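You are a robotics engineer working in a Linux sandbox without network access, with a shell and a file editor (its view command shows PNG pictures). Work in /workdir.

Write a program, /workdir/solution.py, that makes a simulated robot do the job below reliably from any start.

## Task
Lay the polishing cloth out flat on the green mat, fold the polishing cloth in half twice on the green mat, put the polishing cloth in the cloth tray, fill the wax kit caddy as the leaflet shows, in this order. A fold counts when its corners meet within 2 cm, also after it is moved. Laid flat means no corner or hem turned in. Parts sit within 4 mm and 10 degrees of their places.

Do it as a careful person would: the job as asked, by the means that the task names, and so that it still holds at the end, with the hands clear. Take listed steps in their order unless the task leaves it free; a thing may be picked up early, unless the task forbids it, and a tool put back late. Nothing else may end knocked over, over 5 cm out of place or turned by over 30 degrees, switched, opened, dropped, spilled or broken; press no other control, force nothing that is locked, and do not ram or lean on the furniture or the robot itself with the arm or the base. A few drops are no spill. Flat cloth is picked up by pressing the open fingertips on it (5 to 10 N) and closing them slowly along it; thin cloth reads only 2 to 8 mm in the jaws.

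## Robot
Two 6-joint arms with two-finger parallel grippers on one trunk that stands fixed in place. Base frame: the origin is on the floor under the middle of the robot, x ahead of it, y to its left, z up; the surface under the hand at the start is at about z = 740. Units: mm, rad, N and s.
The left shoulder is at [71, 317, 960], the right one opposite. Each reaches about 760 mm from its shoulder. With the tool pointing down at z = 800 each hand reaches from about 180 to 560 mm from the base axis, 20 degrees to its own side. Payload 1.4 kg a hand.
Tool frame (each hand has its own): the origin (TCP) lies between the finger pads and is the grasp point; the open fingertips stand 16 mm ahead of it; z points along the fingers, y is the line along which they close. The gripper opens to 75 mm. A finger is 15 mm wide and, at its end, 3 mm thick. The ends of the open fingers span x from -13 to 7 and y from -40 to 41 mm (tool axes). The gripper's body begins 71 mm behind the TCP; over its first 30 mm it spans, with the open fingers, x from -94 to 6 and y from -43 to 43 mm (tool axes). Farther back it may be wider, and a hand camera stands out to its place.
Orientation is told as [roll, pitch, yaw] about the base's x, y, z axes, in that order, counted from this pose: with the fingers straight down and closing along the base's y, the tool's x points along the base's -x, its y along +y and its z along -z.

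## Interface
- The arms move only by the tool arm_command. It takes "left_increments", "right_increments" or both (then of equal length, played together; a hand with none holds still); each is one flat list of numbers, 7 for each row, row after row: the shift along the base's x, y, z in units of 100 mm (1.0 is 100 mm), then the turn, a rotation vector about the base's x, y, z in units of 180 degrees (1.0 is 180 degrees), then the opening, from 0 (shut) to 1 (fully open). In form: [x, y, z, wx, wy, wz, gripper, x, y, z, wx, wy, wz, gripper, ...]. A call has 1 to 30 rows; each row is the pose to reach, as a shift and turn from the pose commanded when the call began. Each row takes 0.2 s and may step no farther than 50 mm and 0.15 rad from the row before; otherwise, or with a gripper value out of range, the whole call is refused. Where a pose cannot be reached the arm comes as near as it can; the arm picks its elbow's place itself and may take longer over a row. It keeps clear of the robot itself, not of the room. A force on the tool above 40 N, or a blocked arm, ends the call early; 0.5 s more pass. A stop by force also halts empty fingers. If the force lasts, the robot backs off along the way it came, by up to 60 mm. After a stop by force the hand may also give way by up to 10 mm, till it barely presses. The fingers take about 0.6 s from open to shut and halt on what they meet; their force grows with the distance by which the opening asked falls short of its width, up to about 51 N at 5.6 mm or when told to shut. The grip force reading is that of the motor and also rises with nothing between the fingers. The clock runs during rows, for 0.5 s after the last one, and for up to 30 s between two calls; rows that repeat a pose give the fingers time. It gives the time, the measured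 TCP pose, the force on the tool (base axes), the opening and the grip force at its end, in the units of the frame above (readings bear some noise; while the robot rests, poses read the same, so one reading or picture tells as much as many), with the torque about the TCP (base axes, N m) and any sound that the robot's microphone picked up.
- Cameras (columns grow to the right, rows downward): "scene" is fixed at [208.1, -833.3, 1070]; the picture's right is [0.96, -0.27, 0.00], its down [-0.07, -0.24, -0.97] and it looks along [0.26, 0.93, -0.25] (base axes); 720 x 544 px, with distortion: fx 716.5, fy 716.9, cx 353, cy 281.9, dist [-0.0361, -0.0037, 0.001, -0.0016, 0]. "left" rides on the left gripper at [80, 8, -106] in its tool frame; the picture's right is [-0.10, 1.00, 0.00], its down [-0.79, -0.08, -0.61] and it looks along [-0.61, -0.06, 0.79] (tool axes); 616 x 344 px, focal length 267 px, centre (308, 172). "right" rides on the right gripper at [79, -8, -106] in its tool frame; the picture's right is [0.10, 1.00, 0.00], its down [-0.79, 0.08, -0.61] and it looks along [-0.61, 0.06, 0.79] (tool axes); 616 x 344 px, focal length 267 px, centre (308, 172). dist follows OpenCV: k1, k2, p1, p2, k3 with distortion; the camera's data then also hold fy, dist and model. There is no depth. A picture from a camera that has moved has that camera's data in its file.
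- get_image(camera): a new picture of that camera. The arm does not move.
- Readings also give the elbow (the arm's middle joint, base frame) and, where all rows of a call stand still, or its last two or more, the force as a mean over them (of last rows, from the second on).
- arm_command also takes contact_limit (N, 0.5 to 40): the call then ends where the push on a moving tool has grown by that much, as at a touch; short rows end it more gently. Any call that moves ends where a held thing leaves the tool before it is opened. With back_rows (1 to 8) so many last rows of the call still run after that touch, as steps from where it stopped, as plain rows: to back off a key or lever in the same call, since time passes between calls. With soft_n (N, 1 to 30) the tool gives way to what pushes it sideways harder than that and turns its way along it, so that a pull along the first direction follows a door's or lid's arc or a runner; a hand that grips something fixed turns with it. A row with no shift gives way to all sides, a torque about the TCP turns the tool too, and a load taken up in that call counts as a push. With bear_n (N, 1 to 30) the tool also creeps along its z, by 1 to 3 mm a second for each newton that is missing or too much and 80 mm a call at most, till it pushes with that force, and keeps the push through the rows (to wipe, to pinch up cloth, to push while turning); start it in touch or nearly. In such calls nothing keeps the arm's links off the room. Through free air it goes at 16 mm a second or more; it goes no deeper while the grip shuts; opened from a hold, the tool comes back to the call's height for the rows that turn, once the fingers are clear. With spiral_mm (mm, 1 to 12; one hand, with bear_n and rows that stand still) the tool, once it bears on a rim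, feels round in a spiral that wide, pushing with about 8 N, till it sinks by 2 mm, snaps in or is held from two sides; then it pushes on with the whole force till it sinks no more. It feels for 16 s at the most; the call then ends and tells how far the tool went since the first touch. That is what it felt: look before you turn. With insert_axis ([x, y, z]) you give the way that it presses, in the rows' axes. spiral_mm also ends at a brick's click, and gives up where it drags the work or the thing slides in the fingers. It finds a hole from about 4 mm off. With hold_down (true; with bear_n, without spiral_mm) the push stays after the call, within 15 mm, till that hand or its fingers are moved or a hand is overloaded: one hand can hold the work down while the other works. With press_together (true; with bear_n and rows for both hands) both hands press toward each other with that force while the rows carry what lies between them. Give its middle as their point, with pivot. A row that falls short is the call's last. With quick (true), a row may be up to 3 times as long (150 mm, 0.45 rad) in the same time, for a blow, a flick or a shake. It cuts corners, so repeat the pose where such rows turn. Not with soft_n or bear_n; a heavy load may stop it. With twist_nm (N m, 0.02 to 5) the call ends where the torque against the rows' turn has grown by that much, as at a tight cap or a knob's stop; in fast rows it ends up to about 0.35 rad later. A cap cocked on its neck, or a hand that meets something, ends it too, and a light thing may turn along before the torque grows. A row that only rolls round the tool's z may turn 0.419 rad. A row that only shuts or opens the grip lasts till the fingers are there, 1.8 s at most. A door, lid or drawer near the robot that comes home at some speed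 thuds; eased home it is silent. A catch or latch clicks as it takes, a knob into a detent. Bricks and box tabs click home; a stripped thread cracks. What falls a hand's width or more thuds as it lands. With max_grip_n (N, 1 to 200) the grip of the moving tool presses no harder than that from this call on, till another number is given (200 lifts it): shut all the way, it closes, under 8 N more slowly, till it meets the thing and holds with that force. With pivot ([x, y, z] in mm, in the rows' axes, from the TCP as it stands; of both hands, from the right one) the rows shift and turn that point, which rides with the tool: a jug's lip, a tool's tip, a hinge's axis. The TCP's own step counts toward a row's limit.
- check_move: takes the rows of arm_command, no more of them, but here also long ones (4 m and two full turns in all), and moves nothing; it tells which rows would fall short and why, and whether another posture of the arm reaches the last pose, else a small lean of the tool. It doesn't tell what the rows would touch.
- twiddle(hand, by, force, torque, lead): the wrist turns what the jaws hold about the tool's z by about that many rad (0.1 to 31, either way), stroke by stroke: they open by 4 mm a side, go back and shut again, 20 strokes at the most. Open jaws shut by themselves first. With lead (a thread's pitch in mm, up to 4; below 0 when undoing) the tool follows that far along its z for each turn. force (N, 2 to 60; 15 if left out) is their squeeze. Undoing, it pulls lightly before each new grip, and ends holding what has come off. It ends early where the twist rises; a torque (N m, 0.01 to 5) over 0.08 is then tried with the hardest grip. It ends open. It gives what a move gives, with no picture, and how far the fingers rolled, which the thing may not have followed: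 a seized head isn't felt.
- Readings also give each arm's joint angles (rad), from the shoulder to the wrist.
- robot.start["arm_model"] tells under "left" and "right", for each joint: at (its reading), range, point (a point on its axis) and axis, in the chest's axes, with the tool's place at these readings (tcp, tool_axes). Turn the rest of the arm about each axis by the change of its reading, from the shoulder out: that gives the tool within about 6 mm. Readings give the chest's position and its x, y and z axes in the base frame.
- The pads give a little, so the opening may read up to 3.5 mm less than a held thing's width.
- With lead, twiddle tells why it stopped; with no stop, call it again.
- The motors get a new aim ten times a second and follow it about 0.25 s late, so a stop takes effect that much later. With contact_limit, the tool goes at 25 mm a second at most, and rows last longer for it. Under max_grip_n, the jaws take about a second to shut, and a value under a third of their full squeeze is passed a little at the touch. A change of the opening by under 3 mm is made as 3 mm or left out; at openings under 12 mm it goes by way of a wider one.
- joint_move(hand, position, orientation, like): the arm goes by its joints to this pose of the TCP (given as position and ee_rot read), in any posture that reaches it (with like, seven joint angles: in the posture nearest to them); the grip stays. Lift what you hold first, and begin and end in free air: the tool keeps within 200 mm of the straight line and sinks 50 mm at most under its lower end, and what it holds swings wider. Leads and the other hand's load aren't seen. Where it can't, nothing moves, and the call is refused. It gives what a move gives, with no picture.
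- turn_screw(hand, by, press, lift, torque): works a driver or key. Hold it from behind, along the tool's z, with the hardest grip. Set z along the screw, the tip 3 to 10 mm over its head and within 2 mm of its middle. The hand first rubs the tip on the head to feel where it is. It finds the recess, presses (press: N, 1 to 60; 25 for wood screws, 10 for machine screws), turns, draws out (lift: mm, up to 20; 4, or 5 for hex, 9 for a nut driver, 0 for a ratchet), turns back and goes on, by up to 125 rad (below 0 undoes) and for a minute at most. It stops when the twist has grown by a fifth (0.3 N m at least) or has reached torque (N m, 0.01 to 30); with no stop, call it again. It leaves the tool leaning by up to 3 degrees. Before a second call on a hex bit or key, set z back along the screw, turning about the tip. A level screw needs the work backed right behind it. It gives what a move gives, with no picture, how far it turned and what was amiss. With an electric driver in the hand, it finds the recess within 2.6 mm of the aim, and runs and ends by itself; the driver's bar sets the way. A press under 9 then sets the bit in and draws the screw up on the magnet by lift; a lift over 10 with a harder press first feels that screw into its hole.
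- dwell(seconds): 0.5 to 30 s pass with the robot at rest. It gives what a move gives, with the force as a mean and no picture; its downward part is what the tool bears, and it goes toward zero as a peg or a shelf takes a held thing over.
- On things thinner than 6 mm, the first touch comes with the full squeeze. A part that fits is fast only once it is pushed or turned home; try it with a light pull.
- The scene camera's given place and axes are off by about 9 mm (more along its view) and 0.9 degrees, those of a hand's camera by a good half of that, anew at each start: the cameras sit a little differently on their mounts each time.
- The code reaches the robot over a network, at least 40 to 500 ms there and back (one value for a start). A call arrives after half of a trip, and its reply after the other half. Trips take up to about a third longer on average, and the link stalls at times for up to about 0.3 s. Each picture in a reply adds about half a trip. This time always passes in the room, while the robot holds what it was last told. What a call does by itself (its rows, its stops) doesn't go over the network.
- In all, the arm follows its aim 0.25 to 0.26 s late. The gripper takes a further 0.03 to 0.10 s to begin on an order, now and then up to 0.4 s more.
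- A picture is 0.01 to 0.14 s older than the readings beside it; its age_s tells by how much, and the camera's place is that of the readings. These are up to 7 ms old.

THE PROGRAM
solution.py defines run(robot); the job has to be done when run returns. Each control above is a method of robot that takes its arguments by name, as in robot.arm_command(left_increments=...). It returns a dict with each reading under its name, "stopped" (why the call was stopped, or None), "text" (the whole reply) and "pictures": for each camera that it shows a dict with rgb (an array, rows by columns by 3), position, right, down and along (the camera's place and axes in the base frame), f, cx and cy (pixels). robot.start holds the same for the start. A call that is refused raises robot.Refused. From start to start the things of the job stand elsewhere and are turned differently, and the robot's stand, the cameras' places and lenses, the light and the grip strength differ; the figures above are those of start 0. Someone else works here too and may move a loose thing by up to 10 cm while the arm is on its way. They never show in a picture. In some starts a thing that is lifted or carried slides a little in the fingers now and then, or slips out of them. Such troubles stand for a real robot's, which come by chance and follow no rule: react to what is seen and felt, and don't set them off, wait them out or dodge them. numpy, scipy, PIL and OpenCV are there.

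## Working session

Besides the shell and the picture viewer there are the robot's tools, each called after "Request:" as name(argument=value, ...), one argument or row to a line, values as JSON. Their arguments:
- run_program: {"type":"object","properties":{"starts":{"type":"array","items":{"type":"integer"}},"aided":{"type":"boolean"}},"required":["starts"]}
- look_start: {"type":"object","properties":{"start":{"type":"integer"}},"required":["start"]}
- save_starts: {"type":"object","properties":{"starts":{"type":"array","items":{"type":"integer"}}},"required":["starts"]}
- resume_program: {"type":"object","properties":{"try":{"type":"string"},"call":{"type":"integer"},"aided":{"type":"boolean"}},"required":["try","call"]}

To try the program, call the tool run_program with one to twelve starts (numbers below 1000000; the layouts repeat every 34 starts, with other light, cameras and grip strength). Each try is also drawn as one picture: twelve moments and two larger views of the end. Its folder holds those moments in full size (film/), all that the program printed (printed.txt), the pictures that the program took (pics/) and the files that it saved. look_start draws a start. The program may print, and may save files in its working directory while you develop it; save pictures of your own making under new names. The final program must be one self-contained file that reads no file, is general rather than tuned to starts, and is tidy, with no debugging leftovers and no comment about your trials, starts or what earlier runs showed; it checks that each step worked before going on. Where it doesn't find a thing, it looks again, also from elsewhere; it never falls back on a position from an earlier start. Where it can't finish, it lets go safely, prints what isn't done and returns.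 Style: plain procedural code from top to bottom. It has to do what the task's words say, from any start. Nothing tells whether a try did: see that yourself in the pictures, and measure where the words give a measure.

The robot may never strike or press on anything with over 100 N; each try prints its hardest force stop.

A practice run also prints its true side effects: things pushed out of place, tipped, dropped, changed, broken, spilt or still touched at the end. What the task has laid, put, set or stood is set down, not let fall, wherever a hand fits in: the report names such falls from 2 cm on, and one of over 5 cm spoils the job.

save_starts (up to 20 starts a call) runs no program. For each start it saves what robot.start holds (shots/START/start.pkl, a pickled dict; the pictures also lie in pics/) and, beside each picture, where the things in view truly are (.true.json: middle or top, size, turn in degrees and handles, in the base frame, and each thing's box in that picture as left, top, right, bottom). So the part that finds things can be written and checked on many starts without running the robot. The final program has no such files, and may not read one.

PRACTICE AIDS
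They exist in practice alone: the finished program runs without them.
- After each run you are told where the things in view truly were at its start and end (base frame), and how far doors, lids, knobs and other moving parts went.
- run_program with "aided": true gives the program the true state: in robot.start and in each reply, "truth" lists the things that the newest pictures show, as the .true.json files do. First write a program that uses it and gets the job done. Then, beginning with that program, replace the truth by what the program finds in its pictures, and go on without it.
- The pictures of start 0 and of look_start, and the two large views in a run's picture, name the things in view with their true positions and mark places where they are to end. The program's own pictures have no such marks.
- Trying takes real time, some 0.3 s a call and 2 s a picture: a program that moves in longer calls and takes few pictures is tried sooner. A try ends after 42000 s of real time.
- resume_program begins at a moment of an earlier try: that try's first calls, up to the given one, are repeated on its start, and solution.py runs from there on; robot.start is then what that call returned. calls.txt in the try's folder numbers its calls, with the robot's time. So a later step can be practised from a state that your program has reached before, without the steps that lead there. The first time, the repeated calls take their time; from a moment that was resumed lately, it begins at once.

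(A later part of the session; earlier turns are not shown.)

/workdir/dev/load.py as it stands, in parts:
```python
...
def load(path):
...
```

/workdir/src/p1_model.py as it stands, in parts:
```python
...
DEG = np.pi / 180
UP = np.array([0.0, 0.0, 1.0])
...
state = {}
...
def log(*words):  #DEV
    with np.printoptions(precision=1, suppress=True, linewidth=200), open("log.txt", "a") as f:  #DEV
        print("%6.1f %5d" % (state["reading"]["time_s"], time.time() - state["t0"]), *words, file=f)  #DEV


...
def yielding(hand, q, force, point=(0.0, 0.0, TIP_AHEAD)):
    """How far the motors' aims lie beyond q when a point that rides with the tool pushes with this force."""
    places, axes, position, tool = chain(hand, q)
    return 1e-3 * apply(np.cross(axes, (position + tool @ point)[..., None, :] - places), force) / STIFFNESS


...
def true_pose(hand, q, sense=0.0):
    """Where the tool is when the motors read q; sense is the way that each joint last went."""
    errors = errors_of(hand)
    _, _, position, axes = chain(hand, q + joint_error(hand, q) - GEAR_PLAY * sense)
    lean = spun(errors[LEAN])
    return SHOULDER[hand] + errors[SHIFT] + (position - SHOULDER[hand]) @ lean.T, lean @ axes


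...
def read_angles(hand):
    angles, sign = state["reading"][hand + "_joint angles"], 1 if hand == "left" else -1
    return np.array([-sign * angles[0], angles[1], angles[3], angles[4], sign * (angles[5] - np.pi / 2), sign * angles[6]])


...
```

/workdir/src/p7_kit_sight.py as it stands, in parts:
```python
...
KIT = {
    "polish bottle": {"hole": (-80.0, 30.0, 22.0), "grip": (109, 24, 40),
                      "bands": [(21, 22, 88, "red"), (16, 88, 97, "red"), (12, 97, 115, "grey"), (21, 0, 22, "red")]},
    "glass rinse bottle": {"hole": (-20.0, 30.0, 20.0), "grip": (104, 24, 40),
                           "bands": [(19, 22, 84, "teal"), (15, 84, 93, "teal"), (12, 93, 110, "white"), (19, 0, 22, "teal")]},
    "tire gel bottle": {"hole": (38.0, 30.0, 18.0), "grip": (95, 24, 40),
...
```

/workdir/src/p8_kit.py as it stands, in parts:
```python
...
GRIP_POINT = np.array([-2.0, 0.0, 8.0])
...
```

```bash
cd /workdir; cat src/p8_kit.py; cat dev/e21.py; cat src/x_dev.py; cat dev/mk.sh
```

```text
# ---------------------------------------------------------------- filling the caddy

GRIP_POINT = np.array([-2.0, 0.0, 8.0])
HOVER, LIFT = 60.0, 54.0


def onto(first, second):
    """The least turn that takes one direction to another."""
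    return spun(unit(np.cross(first, second)) * np.arccos(np.clip(first @ second, -1, 1)))


def grip_costs(name, positions, axes, moves, least):
    """What it costs to hold these poses, each drawn back along the tool, raised and opened as the moves say."""
    cost = np.zeros(len(axes))
    for back, rise, opening in moves:
        q = motor_angles("left", positions - back * axes[..., 2] + rise * UP, axes)
        spare, gap = slack(q), np.full(len(q), -99.0)
        usable = (spare > 0) & np.isfinite(cost)
        gap[usable] = clearance("left", q[usable], opening, (name,))
        cost += np.where(gap > least, (np.maximum(16 - gap, 0) / 5) ** 2 + 4 * np.maximum(3 - gap, 0) + (np.maximum(0.12 - spare, 0) / 0.1) ** 2, np.inf)
    return cost + np.nan_to_num(q[:, 4] ** 2 + 0.2 * q[:, 5] ** 2)


def loose_opening(name):
    return max(KIT[name]["grip"][1], 24) + 9.0


def best_seat(name, foot, axis):
    """How to set a part into its hole when its foot and axis lie so in the tool's frame.

    Gives the cost, the tool's axes, and how deep the hand can take the foot between the other parts.
    """
    level = tool_turn(0.0, np.arctan2(-axis[0], -axis[2]))
    axes, options = turn(2, np.arange(0, 360, 7.5) * DEG) @ onto(level @ axis, UP) @ level, []
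    for short in (0.0, 8.0, 15.0):
        cost = grip_costs(name, at_height(hole_of(name), HOLE_FLOOR) - axes @ foot, axes,
                          [(0, rise, loose_opening(name)) for rise in (short, (short + LIFT) / 2, LIFT)], -5)
        options.append((cost.min() + 0.6 * short, axes[np.argmin(cost)], HOLE_FLOOR + short))
        if cost.min() < 5:
            break
    return min(options, key=lambda option: option[0])


def best_grip(name):
    """The pose in which to take a part so that it can also be set into its hole; or None."""
    part, (height, width, _) = state["parts"][name], KIT[name]["grip"]
    options, opening = [], min(width + 22, FULL_OPENING)
    moves = (0, 0, opening), (HOVER / 2, 0, opening), (HOVER, 0, opening), (0, LIFT, width)
    for tilt in np.arange(-28, 81, 7) * DEG:
        axes = onto(UP, part["axis"]) @ tool_turn(np.arange(0, 360, 10) * DEG, tilt)
        positions = part["foot"] + height * part["axis"] - axes @ GRIP_POINT
        cost, axis = grip_costs(name, positions, axes, moves, 2), tool_turn(0.0, tilt)[2]
        if np.isfinite(cost.min()):
            total = cost.min() + best_seat(name, GRIP_POINT - height * axis, axis)[0] + ((tilt - 8 * DEG) / (20 * DEG)) ** 2
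            options.append((total, positions[np.argmin(cost)], axes[np.argmin(cost)]))
    total, position, axes = min(options, key=lambda option: option[0], default=(np.inf, None, None))
    log("GRIP", name, "cost %.1f" % total, None if axes is None else ("tilt", int(np.arcsin(-axes[:, 0] @ part["axis"]) / DEG), "clear", int(clearance("left", motor_angles("left", position, axes), width + 22, (name,)))))  #DEV
    return (position, axes) if np.isfinite(total) else None


def in_jaws(name):
    return abs(jaw_width("left") - KIT[name]["grip"][1]) < 8


def take_part(name):
    """Go over a part, look where it is now, grip it and lift it. Gives its foot and axis in the tool's frame; or None."""
    opening = min(KIT[name]["grip"][1] + 22, FULL_OPENING)
    for _ in range(3):
        grip, part = best_grip(name), state["parts"][name]
        if grip is None or not travel("left", motor_angles("left", grip[0] - HOVER * grip[1][:, 2], grip[1]), opening):
            return None
        foot, axis, match = fit_part([look("left")], name, part["foot"], part["axis"], 6 * np.eye(3)[:2], [(1 - part["axis"][2]) * 0.1 * UP])
        log("SEEN", name, "match %.2f" % match, "shift", foot - part["foot"])  #DEV
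        if match < 0.45:
            return None
        note_part(name, foot, axis)
        if length(foot - part["foot"]) < 7:
            break
    axes = onto(part["axis"], axis) @ grip[1]
    position = foot + KIT[name]["grip"][0] * axis - axes @ GRIP_POINT
    slide("left", position - 25 * axes[:, 2], axes, 18)
    slide("left", position, axes, 10)
    settle(["left"])
    reached, reached_axes = tool_pose("left")
    play({}, {"left": 0.0}, rest=5, max_grip_n=KIT[name]["grip"][2])
    log("GRIPPED", name, "width", jaw_width("left"), "force", state["reading"]["left_grip_force"], "off", (reached - position) @ axes)  #DEV
    if in_jaws(name) and slide("left", position + LIFT * UP, axes, 14) and in_jaws(name):
        return (foot - reached) @ reached_axes * (1, 0, 1), axis @ reached_axes
    play({}, {"left": opening}, rest=2)
    slide("left", goal_pose("left")[0] - HOVER * axes[:, 2] * (goal_pose("left")[0][2] < position[2] + 20))
    return None


def held_points(name, foot, axis):
    """Points on a held part, in the tool's frame."""
    rim = at_height(heading(np.arange(8) * np.pi / 4), 0) @ onto(UP, axis).T
    radius, top = max(band[0] for band in KIT[name]["bands"]), KIT[name]["grip"][0]
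    return np.vstack([foot + height * axis + radius * rim for height in np.arange(0, top, 25)] + [foot])


def see_held(view, name, foot, axis):
    """How a held part lies in the tool's frame now, for it may have slid in the fingers, and whether the picture shows it."""
    tool = view["axes"] @ camera_pose("left", np.zeros(3), np.eye(3))[1].T
    position, ahead = view["place"] - camera_pose("left", np.zeros(3), tool)[0], np.cross((0, 1, 0), axis)

    def fit(along, scale):
        seen_foot, seen_axis, match = fit_part([view], name, position + tool @ foot, tool @ axis,
                                               np.array([along * axis, 2 * scale * ahead, (0, 1, 0)]) @ tool.T,
                                               np.array([(0, 3 * scale, 0), ahead]) @ tool.T * DEG)
        log("HELD", name, "match %.2f" % match, "foot shift", (seen_foot - position) @ tool - foot, "along %.1f" % (((seen_foot - position) @ tool - foot) @ axis), "turn", np.cross(axis, seen_axis @ tool) / DEG)  #DEV
        return (seen_foot - position) @ tool, seen_axis @ tool, match

    shown = "pad" in name  # A pad is squeezed out of its shape.
    for scale in () if shown else (1, 3):
        seen = fit(3 * scale, scale)
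        if seen[2] > 0.55:
            foot, axis, shown = seen if abs((seen[0] - foot) @ axis) > 5 else fit(0.1, scale)
            break
    note_part(name, position + tool @ foot, tool @ axis)
    return foot, axis, bool(shown)


def foot_place(foot):
    position, axes = tool_pose("left")
    return position + axes @ foot


def leant_rows(axes, foot, spots, leans):
    """Postures that hold a part's foot at these spots while its top leans by these level vectors."""
    turned = spun(np.cross(UP, at_height(leans, 0))) @ axes
    return motor_angles("left", spots - turned @ foot, turned)


def best_lean(name, axes, foot, axis, tried):
    """Which way, and how far, a part can lean over its hole; ways that have been tried are avoided."""
    ways, shares = combinations(np.arange(24) * 15 * DEG, np.array([1, 0.75, 0.5, 0.3]))
    leans = np.clip(3.8 / KIT[name]["hole"][2], 11 * DEG, 20 * DEG) * shares[:, None] * heading(ways)
    q = leant_rows(axes, foot, at_height(hole_of(name), CADDY_TOP - 4), np.vstack([leans, [0, 0]]))
    position, tool = true_pose("left", q)
    load = position[:, None] + held_points(name, foot, axis) @ np.swapaxes(tool, 1, 2)
    gap = np.fmin(clearance("left", q, KIT[name]["grip"][1], (name,)), room_distance(load, (name, "caddy")).min(1))
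    cost = 4 * (1 - shares) + np.maximum(min(6, gap[-1]) - gap[:-1], 0) + 100 * (slack(q[:-1]) < 0.025) + 0.5 * np.abs(heading(ways) @ axes[:2, 0])
    return leans[np.argmin(cost + sum(1.5 * np.maximum(heading(ways) @ unit(lean) + 0.3, 0) for lean in tried))]


def sink_part(name, axes, foot, lean, lowest):
    """Dip the low edge of a leaning part into its hole, slide it to the wall, set it upright and lower it.

    The arm only pushes lightly, so that the hole can guide the foot. Tells whether it has come down.
    """
    hole, way = hole_of(name), unit(lean)

    def follow(stops, counts, trim):
        """Each stop gives the foot's shift along and across the lean, its height, the share of the lean, and the push forward and down."""
        along, aside, z, share, forward, down = between(np.array(stops, float), np.interp(np.arange(sum(counts)) + 1, np.cumsum((0,) + counts), np.arange(len(stops)))).T
        q = leant_rows(axes, foot, at_height(hole + np.outer(along, way) + np.outer(aside, across(way)), z), np.outer(share, lean))
        done = not np.isnan(q).any() and play({"left": q + trim + yielding("left", q, at_height(np.outer(forward, way), -down), foot)})
        log("SINK", name, "foot", to_local("caddy", foot_place(foot)) - KIT[name]["hole"][:2], "z %.1f" % foot_place(foot)[2], "lean", lean / DEG)  #DEV
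        return done

    over = (-4.5, 0, CADDY_TOP + KIT[name]["hole"][2] * length(lean) + 6, 1, 0, 0)
    if not follow([(0, 0, HOLE_FLOOR + LIFT, 0, 0, 0), over], (5,), 0):
        return False
    trim, entered = 0.7 * (state["goal"]["left"] - read_angles("left")), (0, 0, CADDY_TOP - 7, 0, 0, 1.6)
    touch = CADDY_TOP - 1
    stops = [over, (-4.5, 0, touch, 1, 0, 0), (-4.5, 0, touch, 1, 0, 1.3), (-4.5, 3, touch, 1, 0, 1.3), (-4, -3, touch, 1, 0, 1.3),
             (-3, 0, touch, 1, 0.4, 1.3), (3, 0, touch - 2, 1, 1.1, 1.3), (2, 0, touch - 4, 0, 0.6, 1.3), entered]
    if not follow(stops, (3, 1, 1, 2, 1, 4, 5, 2), trim) or foot_place(foot)[2] > CADDY_TOP - 5:
        return False
    down = (0, 0, lowest, 0, 0, 1.5 * (lowest == HOLE_FLOOR))
    if follow([entered, down], (4,), trim) and foot_place(foot)[2] > lowest + 4:
        follow([down] + [(0, 0, lowest, share, 0, 2.0) for share in (0.3, -0.3, 0)], (2, 3, 2), trim)
    return foot_place(foot)[2] < max(CADDY_TOP - 11, lowest + 3)


def release_part(name, position, axes):
    """Stop pushing, open the fingers a little and draw the hand up to a pose."""
    play({"left": read_angles("left")}, {"left": [0.0, loose_opening(name)]}, rest=3)
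    slide("left", position, axes, 12)


def seat_part(name, foot, axis):
    """Carry a held part over its hole, look at both, set it in and let go; if it won't go in, it is still held."""
    trusted, tried = False, []
    for _ in range(8):
        cost, axes, lowest = best_seat(name, foot, axis)
        over = leant_rows(axes, foot, at_height(hole_of(name), HOLE_FLOOR + LIFT), np.zeros(2))
        if not np.isfinite(cost) or not travel("left", over, 0.0, (name,), 30, held_points(name, foot, axis)) or not in_jaws(name):
            return False
        view = look("left")
        foot, seen_axis, _ = see_held(view, name, foot, axis)
        axes, axis = onto(axes @ seen_axis, UP) @ axes, seen_axis
        if not register_on_caddy(view) and not trusted:
            trusted = look_for_caddy(name, foot, axis)
            continue
        tried.append(best_lean(name, axes, foot, axis, tried))
        above = at_height(hole_of(name), HOLE_FLOOR + LIFT) - axes @ foot
        if sink_part(name, axes, foot, tried[-1], lowest):
            state["seated"].append(name)
            if KIT[name]["grip"][0] < 60 or stays_put(name, foot, axis):
                release_part(name, above, axes)
                note_caddy()
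                return True
            state["seated"].remove(name)
        if not in_jaws(name):
            return False
        slide("left", above, axes, 12)
    return False


def stays_put(name, foot, axis):
    """Whether a tall part lies in the fingers as before, so that its foot is as low as the hand says."""
    seen_foot, _, shown = see_held(look("left"), name, foot, axis)
    return shown and foot_place(seen_foot)[2] < CADDY_TOP - 6 and length(foot_place(seen_foot)[:2] - hole_of(name)) < 13


def stand_aside(name, foot, axis):
    """Stand a held part on a free spot of the mat and let go of it."""
    for spot in from_local("mat", [(0, 130), (-90, 130), (90, 130), (0, 40)]):
        level = tool_turn(0.0, np.arctan2(-axis[0], -axis[2]))
        axes = turn(2, np.arange(0, 360, 15) * DEG) @ onto(level @ axis, UP) @ level
        cost = grip_costs(name, at_height(spot, MAT_Z) - axes @ foot, axes, [(0, rise, loose_opening(name)) for rise in (0, 50)], 5)
        axes = axes[np.argmin(cost)]
        if np.isfinite(cost.min()) and room_distance(at_height(spot, MAT_Z + 20), (name,)) > 45 and travel(
                "left", leant_rows(axes, foot, at_height(spot, MAT_Z + 50), np.zeros(2)), 0.0, (name,), 30, held_points(name, foot, axis)):
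            slide("left", at_height(spot, MAT_Z - 2) - axes @ foot, axes, 8)
            release_part(name, at_height(spot, MAT_Z + 50) - axes @ foot, axes)
            note_part(name, at_height(spot, MAT_Z))
            return


def look_for_caddy(name, foot, axis):
    """Look at the caddy from high up, with a part in the hand, and search for it if it has been moved."""
    views, points = [], at_height(from_local("caddy", box_corners(CADDY_HALF, CADDY_TOP)[:, :2]), CADDY_TOP)
    state["floor"] = 1030.0
    for wish in ((-150, 0, 400), (-80, 120, 400), (-80, -120, 400)):
        q = viewpoint("left", points, points.mean(0) + wish, jaw_width("left"), (name,))
        if q is not None and travel("left", q, 0.0, (name,), 30, held_points(name, foot, axis)):
            views.append(look("left"))
            see_held(views[-1], name, foot, axis)
            if register_on_caddy(views[-1]) or find_caddy(views):
                return True
    return False


def is_seated(name):
    """Whether a picture, from where the hand is or else from farther off, shows a part standing on the floor of its hole."""
    for wish in (None, (-190, 0, 330), (-60, 150, 330)):
        floor = at_height(hole_of(name), HOLE_FLOOR)
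        state["floor"] = 950.0
        view = look("left") if wish is None else look_from("left", floor + box_corners((50, 50), 840) - TABLE_Z * UP, floor + wish, FULL_OPENING)
        if register_on_caddy(view) or wish is None or find_caddy([view]):
            floor = at_height(hole_of(name), HOLE_FLOOR)
            foot, _, match = fit_part([view], name, floor, UP, np.diag([1.5, 1.5, 6.0]))
            log("SEATED", name, "match %.2f" % match, "off", foot - floor)  #DEV
            if match > 0.45 and length(foot - floor) < 10:
                return True
    return False


def fill_caddy():
    """Set the parts into their holes in the leaflet's order. A part that is not where it was is searched for again."""
    park("right")
    for name in KIT:
        for _ in range(4):
            held, start = take_part(name) if name in state["parts"] else None, goal_pose("left")[0][:2]
            log("TAKEN", name, held is not None)  #DEV
            if held is not None and seat_part(name, *held):
                if is_seated(name):
                    break
                state["seated"].remove(name)
            elif held is not None and in_jaws(name):
                stand_aside(name, *see_held(look("left"), name, *held)[:2])
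                continue
            log("FAILED", name, state.get("stopped"), jaw_width("left"))  #DEV
            near = (start + goal_pose("left")[0][:2]) / 2
            if survey_kit([name], False, near, np.array([150, 150]), True):
                survey_kit([name], False, from_local("mat", KIT_MIDDLE), KIT_HALF, True)
        else:
            raise GiveUp("the %s is not in the caddy" % name)
def run(robot):
    wake(robot)
    try:
        views = calibrate()
        state["fixtures"]["heap"] = (at_height(errors_of("mat"), 775), np.eye(3), np.array([110, 130, 35.0]))
        survey_room(views)
        for name, part in state["parts"].items():
            log("FOUND", name, part["foot"][:2] - from_true(LAYOUTS[layout()][name]))
        fill_caddy()
        park("left")
    except GiveUp as e:
        log("GIVEUP", e)
        print(e)
    except Exception:
        import traceback
        log("CRASH", traceback.format_exc())
    finally:
        dump()
def dump(name="views"):
    keep = [{k: v for k, v in view.items() if k not in ("soft", "shares")} for view in state["pictures"]]
    pickle.dump({"views": keep, **{k: v for k, v in state.items() if k not in ("robot", "pictures", "reading")}, "reading": {k: v for k, v in state["reading"].items() if k != "pictures"}}, open(name + ".pkl", "wb"))


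def truth(name, cam="scene"):
    r = state["robot"].get_image(camera=cam)
    for t in r.get("truth", []):
        if t["name"] == name:
            return t


def layout():
    if "layout" in state:
        return state["layout"]
    things = {t["name"]: t for t in state["robot"].start["truth"]}
    return min(LAYOUTS, key=lambda s: sum(length(np.array(things[k]["centre"][:2]) - v) for k, v in LAYOUTS[s].items() if k in things))


def from_true(xy):
    return from_local("mat", np.asarray(xy, float)[..., :2] - LAYOUTS[layout()]["cloth tray"] - (0, 355))


def true_room():
    x, y, yaw = errors_of("mat")
    state["parts"] = {}
    for name in KIT:
        note_part(name, at_height(from_true(LAYOUTS[layout()][name]), 744 if "brush" in name else 740))
    state["fixtures"]["tray"] = (at_height(from_local("mat", (0, -355)), 754), turn(2, yaw), np.array([128, 113, 14.0]))
    state["fixtures"]["leaflet"] = (np.array([x + 228 + 65 + 40, y - 30, 872 - 20]), turn(1, 0.46), np.array([45, 260, 150.0]))


def cloth_truth(tag="", cams=("scene", "right", "left")):
    t = None
    for cam in cams:
        t = t or truth("polishing cloth", cam)
    if t is None:
        return None
    c = np.array(t["own_corners"])
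    log("TRUTH", tag, np.c_[c[:, :2] - LAYOUTS[layout()]["cloth tray"] - (0, 355), c[:, 2] - 743].astype(int).tolist(), "open", t["lies_open"], "top", t["top_z"] - 743, "sides", length(c - np.roll(c, -1, 0)).round(), "diag", length(c[:2] - c[2:]).round())
    state.setdefault("truths", []).append((len(state["pictures"]), tag, t))
    return t


#!/bin/bash
cd /workdir; python3 dev/build.py solution.py src/p[1-8]*.py src/x_layouts.py src/x_dev.py "$@"; python3 -m py_compile solution.py
```

```bash
cd /workdir; cat dev/load.py; cat dev/t27.py; cat dev/fake.py; ls runs | tail -14; grep -n "GRIPPED\|TAKEN\|HELD\|SEATED\|FAILED" runs/032_start35/log.txt | cut -c1-170 | head -70
```

```text
import sys,os,pickle,glob,time; sys.path.insert(0,'/workdir'); os.chdir('/tmp')
import solution as S
from solution import *
np.set_printoptions(precision=1,suppress=True,linewidth=200)
def load(path):
    d=pickle.load(open(path if path.startswith('/') else '/workdir/runs/'+path+'/views.pkl','rb'))
    state.clear(); state.update(d); state['pictures']=d['views']; state['t0']=time.time()
    for v in d['views']: v['soft']=cv2.GaussianBlur(v['rgb'].astype(np.float32),(0,0),0.8)+4
    for v in d['views']:
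        if 'free' not in v:
            v['free']=free_pixels(v['hand'],v['opening'])
            if 'other' in v:
                px=table_grid((0,0),v['free'].shape[::-1],1)
                v['free'][behind_arm(v['place'],v['place']+rays(v,px),OTHER[v['hand']],v['other'])]=0
    return d['views']
def show(ims,cols,name='m',scale=1):
    ims=[np.ascontiguousarray(i if i.ndim==3 else np.dstack([i]*3)).astype(np.uint8) for i in ims]
    H=max(i.shape[0] for i in ims); W=max(i.shape[1] for i in ims)
    ims=[np.pad(i,((0,H-i.shape[0]),(0,W-i.shape[1]),(0,0))) for i in ims]
    ims+=[ims[0]*0]*(-len(ims)%cols)
    im=np.vstack([np.hstack(ims[k:k+cols]) for k in range(0,len(ims),cols)])
    if scale!=1: im=cv2.resize(im,None,fx=scale,fy=scale,interpolation=cv2.INTER_AREA if scale<1 else cv2.INTER_CUBIC)
    cv2.imwrite(f'/workdir/view/{name}.png',im[:,:,::-1])
def label(im,text):
    im=np.ascontiguousarray(im.astype(np.uint8)); cv2.putText(im,str(text),(3,14),0,0.5,(0,0,0),3); cv2.putText(im,str(text),(3,14),0,0.5,(255,255,0),1); return im
def ortho(vs,cell=1.0,half=(230,280),z=MAT_Z+2):
    vs=vs if isinstance(vs,list) else [vs]
    m=errors_of('mat')
    x,y=np.meshgrid(np.arange(half[0],-half[0],-cell),np.arange(half[1],-half[1],-cell),indexing='ij')
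    P=at_height(np.stack([x+m[0],y+m[1]],-1),z)
    im=np.zeros(x.shape+(3,),np.uint8)
    for v in vs[::-1]:
        ok=sees(v,P); im[ok]=sample(v['rgb'],np.clip(project(v,P),-9,9999))[ok]
    def pix(xy): 
        xy=np.asarray(xy)[...,:2]; return np.stack([(half[1]-(xy[...,1]-m[1]))/cell,(half[0]-(xy[...,0]-m[0]))/cell],-1).round().astype(np.int32)
    return im,pix
def tp(p): return tuple(int(a) for a in p)
def mat_offset(run):
    import json,re
    s=int(run.split('start')[1].split('/')[0])%34
    T={0:(440,100),1:(490,-200),2:(340,150),3:(440,150),4:(390,-100),5:(390,100),6:(340,0),7:(440,150),8:(490,-100),9:(440,0),10:(440,50),11:(390,100),12:(440,-150),13:(390,150),14:(490,-100),15:(340,100),16:(340,100),17:(440,0),18:(390,0),19:(440,100),20:(490,-100),21:(490,-100),22:(440,250),23:(390,0),24:(440,150),25:(440,150),26:(440,-50),27:(490,0),28:(440,-150),29:(490,-100),30:(490,-100),31:(390,0),32:(390,-100),33:(390,-100)}
    c=np.array(T[s],float)
    return lambda xy: from_local('mat',np.asarray(xy,float)[...,:2]-c)
# planner dry run for the caddy in all layouts
from fake import *
import sys
out=[]
S.log=lambda *w: out.append(w)
for lay in [int(a) for a in sys.argv[1:]]:
    load('006_start3'); fake_world.__globals__['true_room']=lambda:None
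    fake_world(lay); state['seated']=[]; true_room(); L=LAYOUTS[lay]
    state['fixtures'].pop('leaflet')
    place_target('caddy',(*L['wax kit caddy'],L['caddy yaw']*DEG),(1,1,.01)); note_caddy()
    line=[]; t=time.time()
    for name in KIT:
        out.clear(); g=best_grip(name)
        if g is None: line.append(name[:3]+' NONE %d'%length(state['parts'][name]['foot'][:2]-(60,300)))
        else:
            pos,axes=g; p=state['parts'][name]; foot,axis=(p['foot']-pos)@axes,UP@axes
            a=travel('left',motor_angles('left',pos-HOVER*axes[:,2],axes),46); slide('left',pos,axes); slide('left',pos+LIFT*UP,axes,grip=0)
            c,ax,low=best_seat(name,foot,axis); os.environ['W']=str(KIT[name]['grip'][1])
            b=travel('left',motor_angles('left',at_height(hole_of(name),802)-ax@foot,ax),0.,(name,),30,held_points(name,foot,axis))
            q=motor_angles('left',at_height(hole_of(name),low)-ax@foot,ax); gap=clearance('left',q,loose_opening(name),(name,))
            lean=best_lean(name,ax,foot,axis,[]); lean2=best_lean(name,ax,foot,axis,[lean]); o0=out[0]; ok=sink_part(name,ax,foot,lean,low); zz=foot_place(foot)[2]
            if name=='waxing pad': slide('left',goal_pose('left')[0]+50*UP); stand_aside(name,foot,axis)
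            else: release_part(name,at_height(hole_of(name),802)-ax@foot,ax)
            line.append(f"{name[:3]} {out[0][2][5:]} t{out[0][3][1]} g{out[0][3][3]}/{gap:.0f}"+f' L{length(lean)/DEG:.0f},{length(lean2)/DEG:.0f} z{zz:.0f}'+(f' DROP{low-748:.0f}' if low>748 else '')+('' if a else ' NOROUTE1')+('' if b else ' NOROUTE2'))
        state['seated'].append(name); note_caddy()
    print(lay,' | '.join(line),'%.0fs'%(time.time()-t),flush=True)
# a kinematic stand-in for the robot: checks rows and lets plans be tried without the simulator
from load import *
class Refused(Exception): pass
class Fake:
    Refused=Refused
    def __init__(s,start):
        s.start=start; s.t=0; s.pose={h:chain(h,state['aim'][h])[2:] for h in HANDS}; s.w={h:75. for h in HANDS}; s.calls=0
    def reading(s):
        r={'stopped':None,'text':'','time_s':s.t}
        for h in HANDS:
            q=solve_chain(h,*s.pose[h]); sg=1 if h=='left' else -1
            assert not np.isnan(q).any()
            q=q-FRICTION_LAG*state['sense'][h]-yielding(h,state['goal'][h],state['push'][h])
            r[h+'_joint angles']=[-sg*q[0],q[1],0,q[2],q[3],sg*q[4]+np.pi/2,sg*q[5]]; r[h+'_grip_width']=max(s.w[h],float(os.environ.get('W',5))); r[h+'_force']=[0,0,0]
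        return r
    def arm_command(s,**k):
        for h in HANDS:
            if h+'_increments' in k:
                rows=np.reshape(k[h+'_increments'],(-1,7)); assert len(rows)<=30
                p0,R0=s.pose[h]; p,R=p0,R0
                for r in rows:
                    p2=p0+r[:3]*100; R2=spun(r[3:6]*np.pi)@R0
                    if length(p2-p)>50 or length(turn_between(R,R2))>0.15: raise Refused('step')
                    p,R=p2,R2
                s.pose[h]=(p,R); s.w[h]=rows[-1,6]*75; n=len(rows)
        s.t+=0.2*n+0.8; s.calls+=1
        return s.reading()
    def dwell(s,seconds): return s.reading()
    def get_image(s,camera): return {'pictures':{},'truth':[]}
def fake_world(lay,base='006_start3'):
    V=load(base)
    start=pickle.load(open(f'/workdir/shots/{lay}/start.pkl','rb'))
    start['truth']=[{'name':k,'centre':v} for k,v in LAYOUTS[lay].items() if k!='caddy yaw']
    state['holding']={}; state['pictures']=[]; state['push']={h:np.zeros(3) for h in HANDS}; state['layout']=lay
    errors_of('mat')[:]=[*(np.array(LAYOUTS[lay]['cloth tray'])+(0,355)),0]
    for h,sg in (('left',1),('right',-1)):
        state['goal'][h]=state['aim'][h]=np.array([sg*0.75,-0.15,1.65,1.35,0,0]); state['sense'][h]=np.zeros(6)
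    state['robot']=Fake(start); state['reading']=state['robot'].reading(); state['parts']={}; state['fixtures']={}
    true_room(); state['floor']=870
    def look(hand):
        v={"hand":hand,"rgb":V[0]['rgb'],"q":read_angles(hand),"sense":read_sense(hand),"opening":jaw_width(hand),"other":read_angles(OTHER[hand]),"f":V[0]['f'],"centre":V[0]['centre'],'number':0}
        place_view(v); state['pictures'].append(v); return v
    S.look=look; S.register_on_mat=lambda *a:True
031_start4
031_start9
032_start34
032_start35
032_start37
032_start38
032_start42
032_start43
032_start45
032_start48
032_start56
032_start60
032_start61
032_start63
77:  65.5   192 GRIPPED polish bottle width 22.7 force 33.1 off [-0.9  1.  -0.2]
79:  67.0   199 TAKEN polish bottle True
82:  69.1   210 HELD polish bottle match 0.73 foot shift [ 1.5 -1.1  0.6] along -1.3 turn [ 0.1  2.4 -0.1]
83:  69.1   211 HELD polish bottle match 0.72 foot shift [ 0.1 -0.9 -0.1] along 0.1 turn [-0.1  1.9  0.1]
94:  77.5   254 HELD polish bottle match 0.70 foot shift [ 3.7  0.9 -0.3] along -2.0 turn [-0.6  2.5  0.5]
95:  77.5   254 HELD polish bottle match 0.68 foot shift [ 4.2  0.7 -3.3] along 0.1 turn [-0.5  2.8  0.4]
102:  88.7   397 SEATED polish bottle match 0.71 off [ 0.6 -0.5 -2.1]
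111:  99.5   425 GRIPPED glass rinse bottle width 24.1 force 36.0 off [ 1.1 -0.4  0.2]
113: 101.0   429 TAKEN glass rinse bottle True
116: 106.3   570 HELD glass rinse bottle match 0.88 foot shift [ 1.3 -1.2  1.1] along -1.7 turn [ 0.5  1.8 -0.4]
117: 106.3   570 HELD glass rinse bottle match 0.87 foot shift [ 1.1 -1.1 -0.8] along -0.0 turn [ 0.4  0.4 -0.3]
128: 115.8   606 HELD glass rinse bottle match 0.90 foot shift [2.4 0.1 0.1] along -1.5 turn [-0.1  2.4  0.1]
129: 115.8   606 HELD glass rinse bottle match 0.90 foot shift [ 1.8  0.1 -1.2] along -0.0 turn [-0.2  0.7  0.2]
136: 121.3   623 SEATED glass rinse bottle match 0.90 off [-0.3 -1.3  0.6]
146: 134.0   655 GRIPPED tire gel bottle width 23.0 force 35.3 off [2.4 0.7 0.7]
148: 135.6   662 TAKEN tire gel bottle True
151: 140.0  1191 HELD tire gel bottle match 0.90 foot shift [-3.9 -1.8  6.6] along -0.5 turn [-0.1 -5.8  0.2]
152: 140.0  1191 HELD tire gel bottle match 0.89 foot shift [-4.7 -1.8  6.2] along 0.4 turn [-0.1 -5.6  0.1]
155: 174.6  1213 HELD tire gel bottle match 0.90 foot shift [ 1.9 -0.5 -0.9] along -0.9 turn [ 0.6  0.9 -0.8]
156: 174.6  1213 HELD tire gel bottle match 0.88 foot shift [ 0.8 -0.6 -0.9] along -0.1 turn [ 0.7 -0.7 -0.9]
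162: 179.0  1231 HELD tire gel bottle match 0.91 foot shift [ 2.3  0.  -1.2] along -1.0 turn [-0.1  0.9  0.1]
163: 179.0  1231 HELD tire gel bottle match 0.91 foot shift [ 1.1 -0.1 -1.4] along -0.0 turn [ 0.1  0.6 -0.1]
173: 190.7  1285 HELD tire gel bottle match 0.88 foot shift [ 5.8  1.8 -5.1] along -1.3 turn [-0.8  3.5  1. ]
174: 190.7  1285 HELD tire gel bottle match 0.85 foot shift [ 5.7  1.5 -7. ] along 0.0 turn [-0.2  2.6  0.2]
178: 196.9  1305 SEATED tire gel bottle match 0.87 off [-1.6  1.7  1.1]
187: 207.8  1340 GRIPPED detailing brush width 24.5 force 34.1 off [-0.2 -1.  -0. ]
189: 209.5  1348 TAKEN detailing brush True
192: 211.3  1357 HELD detailing brush match 0.85 foot shift [-0.1  1.1 -1. ] along 0.5 turn [-0.2  0.3  0.4]
193: 211.3  1357 HELD detailing brush match 0.84 foot shift [ 2.1  1.8 -4.3] along 0.1 turn [-0.4  1.5  0.8]
196: 215.9  1378 HELD detailing brush match 0.82 foot shift [ 1.3  0.2 -3.2] along 0.2 turn [-0.2  1.9  0.3]
197: 215.9  1378 HELD detailing brush match 0.82 foot shift [ 1.6  0.2 -3.4] along 0.0 turn [-0.1  1.5  0.2]
203: 221.0  1398 HELD detailing brush match 0.84 foot shift [-1.4  0.3  1.8] along 0.5 turn [-0.2 -1.3  0.4]
204: 221.0  1398 HELD detailing brush match 0.84 foot shift [-0.5  0.5  0.9] along 0.0 turn [-0.2 -0.7  0.5]
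212: 230.9  1446 HELD detailing brush match 0.84 foot shift [-1.  -0.6  1.3] along 0.4 turn [ 0.4 -0.4 -0.8]
213: 230.9  1446 HELD detailing brush match 0.84 foot shift [ 0.  -0.6  0.1] along -0.0 turn [ 0.3  0.7 -0.7]
217: 236.7  1468 SEATED detailing brush match 0.71 off [0.7 1.1 4.9]
222: 241.6  1490 TAKEN car wax tin False
223: 241.6  1490 FAILED car wax tin None 74.9
240: 263.6  1558 GRIPPED car wax tin width 54.7 force 26.8 off [4.9 0.1 1. ]
242: 265.3  1566 TAKEN car wax tin True
245: 267.4  1578 HELD car wax tin match 0.88 foot shift [ 0.8 -0.4 -1.5] along 1.2 turn [-0.1  2.3  0. ]
246: 267.4  1578 HELD car wax tin match 0.88 foot shift [-0.6 -0.4  0.2] along -0.0 turn [ 0.2 -0.9 -0. ]
262: 281.7  1645 SEATED car wax tin match 0.92 off [-3.8  0.2  5.4]
272: 295.3  1686 GRIPPED buffing pad width 18.7 force 11.1 off [ 2.5 -0.   1.6]
274: 297.0  1693 TAKEN buffing pad True
292: 313.4  1763 SEATED buffing pad match 0.91 off [-2.5  2.5  2.4]
302: 328.7  1804 GRIPPED waxing pad width 18.0 force 9.2 off [ 1.   1.5 -0.3]
304: 330.4  1811 TAKEN waxing pad True
323: 356.1  1898 SEATED waxing pad match 0.88 off [-1.   0.8  0.5]
```

```bash
cd /workdir/dev; cat > t34.py <<'E'
from load import *
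import re
res={}
for run in sys.argv[1:]:
    try: load(run)
    except Exception as e: continue
    calls=state['calls']
    # times of TAKEN True
    L=open(f'/workdir/runs/{run}/log.txt').read().splitlines()
    for i,l in enumerate(L):
        m=re.match(r'\s*([\d.]+)\s+\d+ (TAKEN|HELD) (.*?) (True|match)',l)
        if not m: continue
        t=float(m[1]); name=m[3]
        if m[2]=='HELD' and 'SINK' in ''.join(L[i-3:i]): continue
        c=[c for c in calls if c[1]['time_s']<=t+0.06]
        aim,r,_=c[-1]; state['reading']=r
        q=read_angles('left'); 
        pos,ax=true_pose('left',q)
        if pos[2]<780: continue
        h=KIT[name]['grip'][0]
        com=GRIP_POINT+ax.T@(-UP*h*0.55)
        J=yielding('left',q,UP,com)
        d=aim['left']-q
        res.setdefault(name,[]).append((run,t,m[2],J,d))
for name,v in res.items():
    J=np.array([x[3] for x in v]); d=np.array([x[4] for x in v])
    print(name,len(v))
    for j in (1,2,3):
        w=(J[:,j]@d[:,j])/(J[:,j]@J[:,j]); print('   joint',j,'W %.2f'%w,'mean J deg %.2f'%(np.abs(J[:,j]).mean()/DEG),'resid %.2f'%(np.std(d[:,j]-w*J[:,j])/DEG))
    if 'polish' in name:
        for x in v: print('     ',x[0],x[1],x[2],np.round(x[3]/DEG,2).tolist(),np.round(x[4]/DEG,2).tolist())
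E
python3 t34.py 032_start34 032_start35 032_start37 032_start42 032_start45 | cut -c1-200
```

```text
polish bottle 49
   joint 1 W 2.07 mean J deg 0.35 resid 1.23
   joint 2 W 6.72 mean J deg 0.26 resid 1.30
   joint 3 W 0.58 mean J deg 0.67 resid 0.71
      032_start34 89.3 TAKEN [0.0, -0.24, -0.2, -0.19, 0.0, 0.0] [0.05, -1.06, -1.11, 0.15, -0.05, -0.05]
      032_start34 98.5 HELD [0.0, -0.35, -0.21, -0.21, -0.01, 0.0] [0.28, 0.31, -0.81, -0.18, -0.49, -0.39]
      032_start34 98.5 HELD [0.0, -0.35, -0.21, -0.21, -0.01, 0.0] [0.28, 0.31, -0.81, -0.18, -0.49, -0.39]
      032_start35 67.0 TAKEN [0.0, -0.27, -0.24, -0.56, 0.01, -0.0] [0.02, -1.2, -0.94, -0.6, 0.1, -0.33]
      032_start35 69.1 HELD [0.0, -0.39, -0.25, -0.59, -0.01, -0.0] [-0.13, -0.32, -0.12, -0.88, -0.39, -0.65]
      032_start35 69.1 HELD [0.0, -0.39, -0.25, -0.59, -0.01, -0.0] [-0.13, -0.32, -0.12, -0.88, -0.39, -0.65]
      032_start37 84.6 TAKEN [0.0, -0.46, -0.3, -0.93, -0.03, -0.02] [-0.0, -2.18, -1.31, -1.03, 0.42, 0.19]
      032_start37 86.9 HELD [0.0, -0.34, -0.28, -0.92, 0.04, -0.02] [0.36, -1.56, -0.3, -2.1, 0.6, 0.53]
      032_start37 86.9 HELD [0.0, -0.34, -0.28, -0.92, 0.04, -0.02] [0.36, -1.56, -0.3, -2.1, 0.6, 0.53]
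      032_start37 99.2 HELD [0.0, -0.34, -0.28, -0.92, 0.04, -0.02] [-0.12, -1.75, -1.51, -0.83, -0.36, -0.16]
      032_start37 99.2 HELD [0.0, -0.34, -0.28, -0.92, 0.04, -0.02] [-0.12, -1.75, -1.51, -0.83, -0.36, -0.16]
      032_start37 112.5 HELD [0.0, -0.34, -0.28, -0.92, 0.05, -0.02] [0.25, -1.63, -1.49, -0.87, -0.12, 0.09]
      032_start37 112.5 HELD [0.0, -0.34, -0.28, -0.92, 0.05, -0.02] [0.25, -1.63, -1.49, -0.87, -0.12, 0.09]
      032_start37 158.9 HELD [0.0, -0.34, -0.28, -0.92, 0.05, -0.02] [0.01, -1.71, -1.72, -0.6, -0.12, 0.06]
      032_start37 158.9 HELD [0.0, -0.34, -0.28, -0.92, 0.05, -0.02] [0.01, -1.71, -1.72, -0.6, -0.12, 0.06]
      032_start37 175.2 HELD [0.0, -0.34, -0.27, -0.92, 0.05, -0.02] [-0.02, -1.66, -1.57, -0.79, -0.17, 0.29]
      032_start37 175.2 HELD [0.0, -0.34, -0.27, -0.92, 0.05, -0.02] [-0.02, -1.66, -1.57, -0.79, -0.17, 0.29]
      032_start37 190.9 HELD [0.0, -0.34, -0.28, -0.92, 0.05, -0.02] [0.17, -1.59, -1.75, -0.25, -0.35, 0.01]
      032_start37 190.9 HELD [0.0, -0.34, -0.28, -0.92, 0.05, -0.02] [0.17, -1.59, -1.75, -0.25, -0.35, 0.01]
      032_start37 195.4 HELD [0.0, -0.34, -0.24, -0.5, 0.67, -0.18] [-0.05, -1.24, -1.51, -0.39, 1.24, -1.44]
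      032_start37 195.4 HELD [0.0, -0.34, -0.24, -0.5, 0.67, -0.18] [-0.05, -1.24, -1.51, -0.39, 1.24, -1.44]
      032_start37 199.1 HELD [0.0, -0.41, -0.3, -0.99, 0.3, -0.18] [0.55, 1.64, -4.71, 0.61, -0.49, -1.03]
      032_start37 199.1 HELD [0.0, -0.41, -0.3, -0.99, 0.3, -0.18] [0.55, 1.64, -4.71, 0.61, -0.49, -1.03]
      032_start37 202.3 HELD [0.0, -0.35, -0.25, -0.58, 0.68, -0.15] [0.38, -1.44, -1.63, 0.04, 1.24, -0.83]
      032_start37 202.3 HELD [0.0, -0.35, -0.25, -0.58, 0.68, -0.15] [0.38, -1.44, -1.63, 0.04, 1.24, -0.83]
      032_start37 207.3 HELD [0.0, -0.34, -0.27, -0.91, 0.04, -0.02] [0.29, -1.65, -0.54, -1.51, 0.05, 0.34]
      032_start37 207.3 HELD [0.0, -0.34, -0.27, -0.91, 0.04, -0.02] [0.29, -1.65, -0.54, -1.51, 0.05, 0.34]
      032_start37 212.7 HELD [0.0, -0.34, -0.24, -0.5, 0.67, -0.18] [0.07, -1.01, -1.85, -0.27, 1.24, -1.55]
      032_start37 212.7 HELD [0.0, -0.34, -0.24, -0.5, 0.67, -0.18] [0.07, -1.01, -1.85, -0.27, 1.24, -1.55]
      032_start37 215.7 HELD [0.0, -0.41, -0.3, -0.99, 0.3, -0.18] [0.55, 1.87, -5.28, 1.12, -0.55, -0.97]
      032_start37 215.7 HELD [0.0, -0.41, -0.3, -0.99, 0.3, -0.18] [0.55, 1.87, -5.28, 1.12, -0.55, -0.97]
      032_start37 218.9 HELD [0.0, -0.34, -0.25, -0.57, 0.68, -0.15] [0.44, -1.44, -1.34, -0.48, 1.12, -0.72]
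      032_start37 218.9 HELD [0.0, -0.34, -0.25, -0.57, 0.68, -0.15] [0.44, -1.44, -1.34, -0.48, 1.12, -0.72]
      032_start37 224.6 HELD [0.0, -0.34, -0.27, -0.92, 0.04, -0.02] [0.29, -1.59, -0.77, -1.22, 0.05, 0.46]
      032_start37 224.6 HELD [0.0, -0.34, -0.27, -0.92, 0.04, -0.02] [0.29, -1.59, -0.77, -1.22, 0.05, 0.46]
      032_start37 228.9 HELD [0.0, -0.34, -0.24, -0.5, 0.67, -0.18] [0.07, -1.12, -1.51, -0.5, 1.24, -1.61]
      032_start37 228.9 HELD [0.0, -0.34, -0.24, -0.5, 0.67, -0.18] [0.07, -1.12, -1.51, -0.5, 1.24, -1.61]
      032_start37 231.7 HELD [0.0, -0.41, -0.3, -0.99, 0.3, -0.18] [0.55, 2.04, -5.51, 1.12, -0.49, -1.03]
      032_start37 231.7 HELD [0.0, -0.41, -0.3, -0.99, 0.3, -0.18] [0.55, 2.04, -5.51, 1.12, -0.49, -1.03]
      032_start37 235.5 HELD [0.0, -0.34, -0.25, -0.57, 0.68, -0.15] [0.38, -1.56, -1.23, -0.53, 1.07, -0.83]
      032_start37 235.5 HELD [0.0, -0.34, -0.25, -0.57, 0.68, -0.15] [0.38, -1.56, -1.23, -0.53, 1.07, -0.83]
      032_start37 235.5 HELD [0.0, -0.34, -0.25, -0.57, 0.68, -0.15] [0.38, -1.56, -1.23, -0.53, 1.07, -0.83]
      032_start37 235.5 HELD [0.0, -0.34, -0.25, -0.57, 0.68, -0.15] [0.38, -1.56, -1.23, -0.53, 1.07, -0.83]
      032_start42 89.6 TAKEN [0.0, -0.27, -0.18, -0.01, 0.01, -0.0] [0.24, -1.33, -0.84, 0.43, -0.45, 0.25]
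      032_start42 91.2 HELD [0.0, -0.33, -0.18, -0.01, 0.02, -0.0] [0.2, 0.44, -1.05, 0.15, -0.43, -0.34]
      032_start42 91.2 HELD [0.0, -0.33, -0.18, -0.01, 0.02, -0.0] [0.2, 0.44, -1.05, 0.15, -0.43, -0.34]
      032_start45 103.6 TAKEN [0.0, -0.17, -0.22, -0.36, 0.07, -0.02] [0.05, -0.69, -0.94, -0.16, -0.31, 0.12]
      032_start45 107.4 HELD [0.0, -0.37, -0.23, -0.36, 0.05, -0.02] [-0.21, 0.14, -0.53, -0.6, -0.24, -0.14]
      032_start45 107.4 HELD [0.0, -0.37, -0.23, -0.36, 0.05, -0.02] [-0.21, 0.14, -0.53, -0.6, -0.24, -0.14]
glass rinse bottle 12
   joint 1 W -0.72 mean J deg 0.32 resid 0.66
   joint 2 W 4.16 mean J deg 0.22 resid 0.71
   joint 3 W 0.48 mean J deg 0.33 resid 0.51
tire gel bottle 20
   joint 1 W 0.89 mean J deg 0.36 resid 1.04
   joint 2 W 1.23 mean J deg 0.25 resid 0.78
   joint 3 W 0.95 mean J deg 0.59 resid 0.49
detailing brush 44
   joint 1 W 1.09 mean J deg 0.38 resid 0.80
   joint 2 W 0.75 mean J deg 0.27 resid 0.77
   joint 3 W 0.26 mean J deg 0.89 resid 0.67
car wax tin 9
   joint 1 W -1.06 mean J deg 0.33 resid 1.12
   joint 2 W 5.64 mean J deg 0.20 resid 0.73
   joint 3 W -1.18 mean J deg 0.16 resid 0.39
buffing pad 3
   joint 1 W 3.62 mean J deg 0.25 resid 0.07
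   joint 2 W 3.10 mean J deg 0.20 resid 0.06
   joint 3 W -0.97 mean J deg 0.45 resid 0.28
waxing pad 3
   joint 1 W 2.71 mean J deg 0.31 resid 0.40
   joint 2 W 3.44 mean J deg 0.22 resid 0.61
   joint 3 W -0.60 mean J deg 0.60 resid 0.58
```

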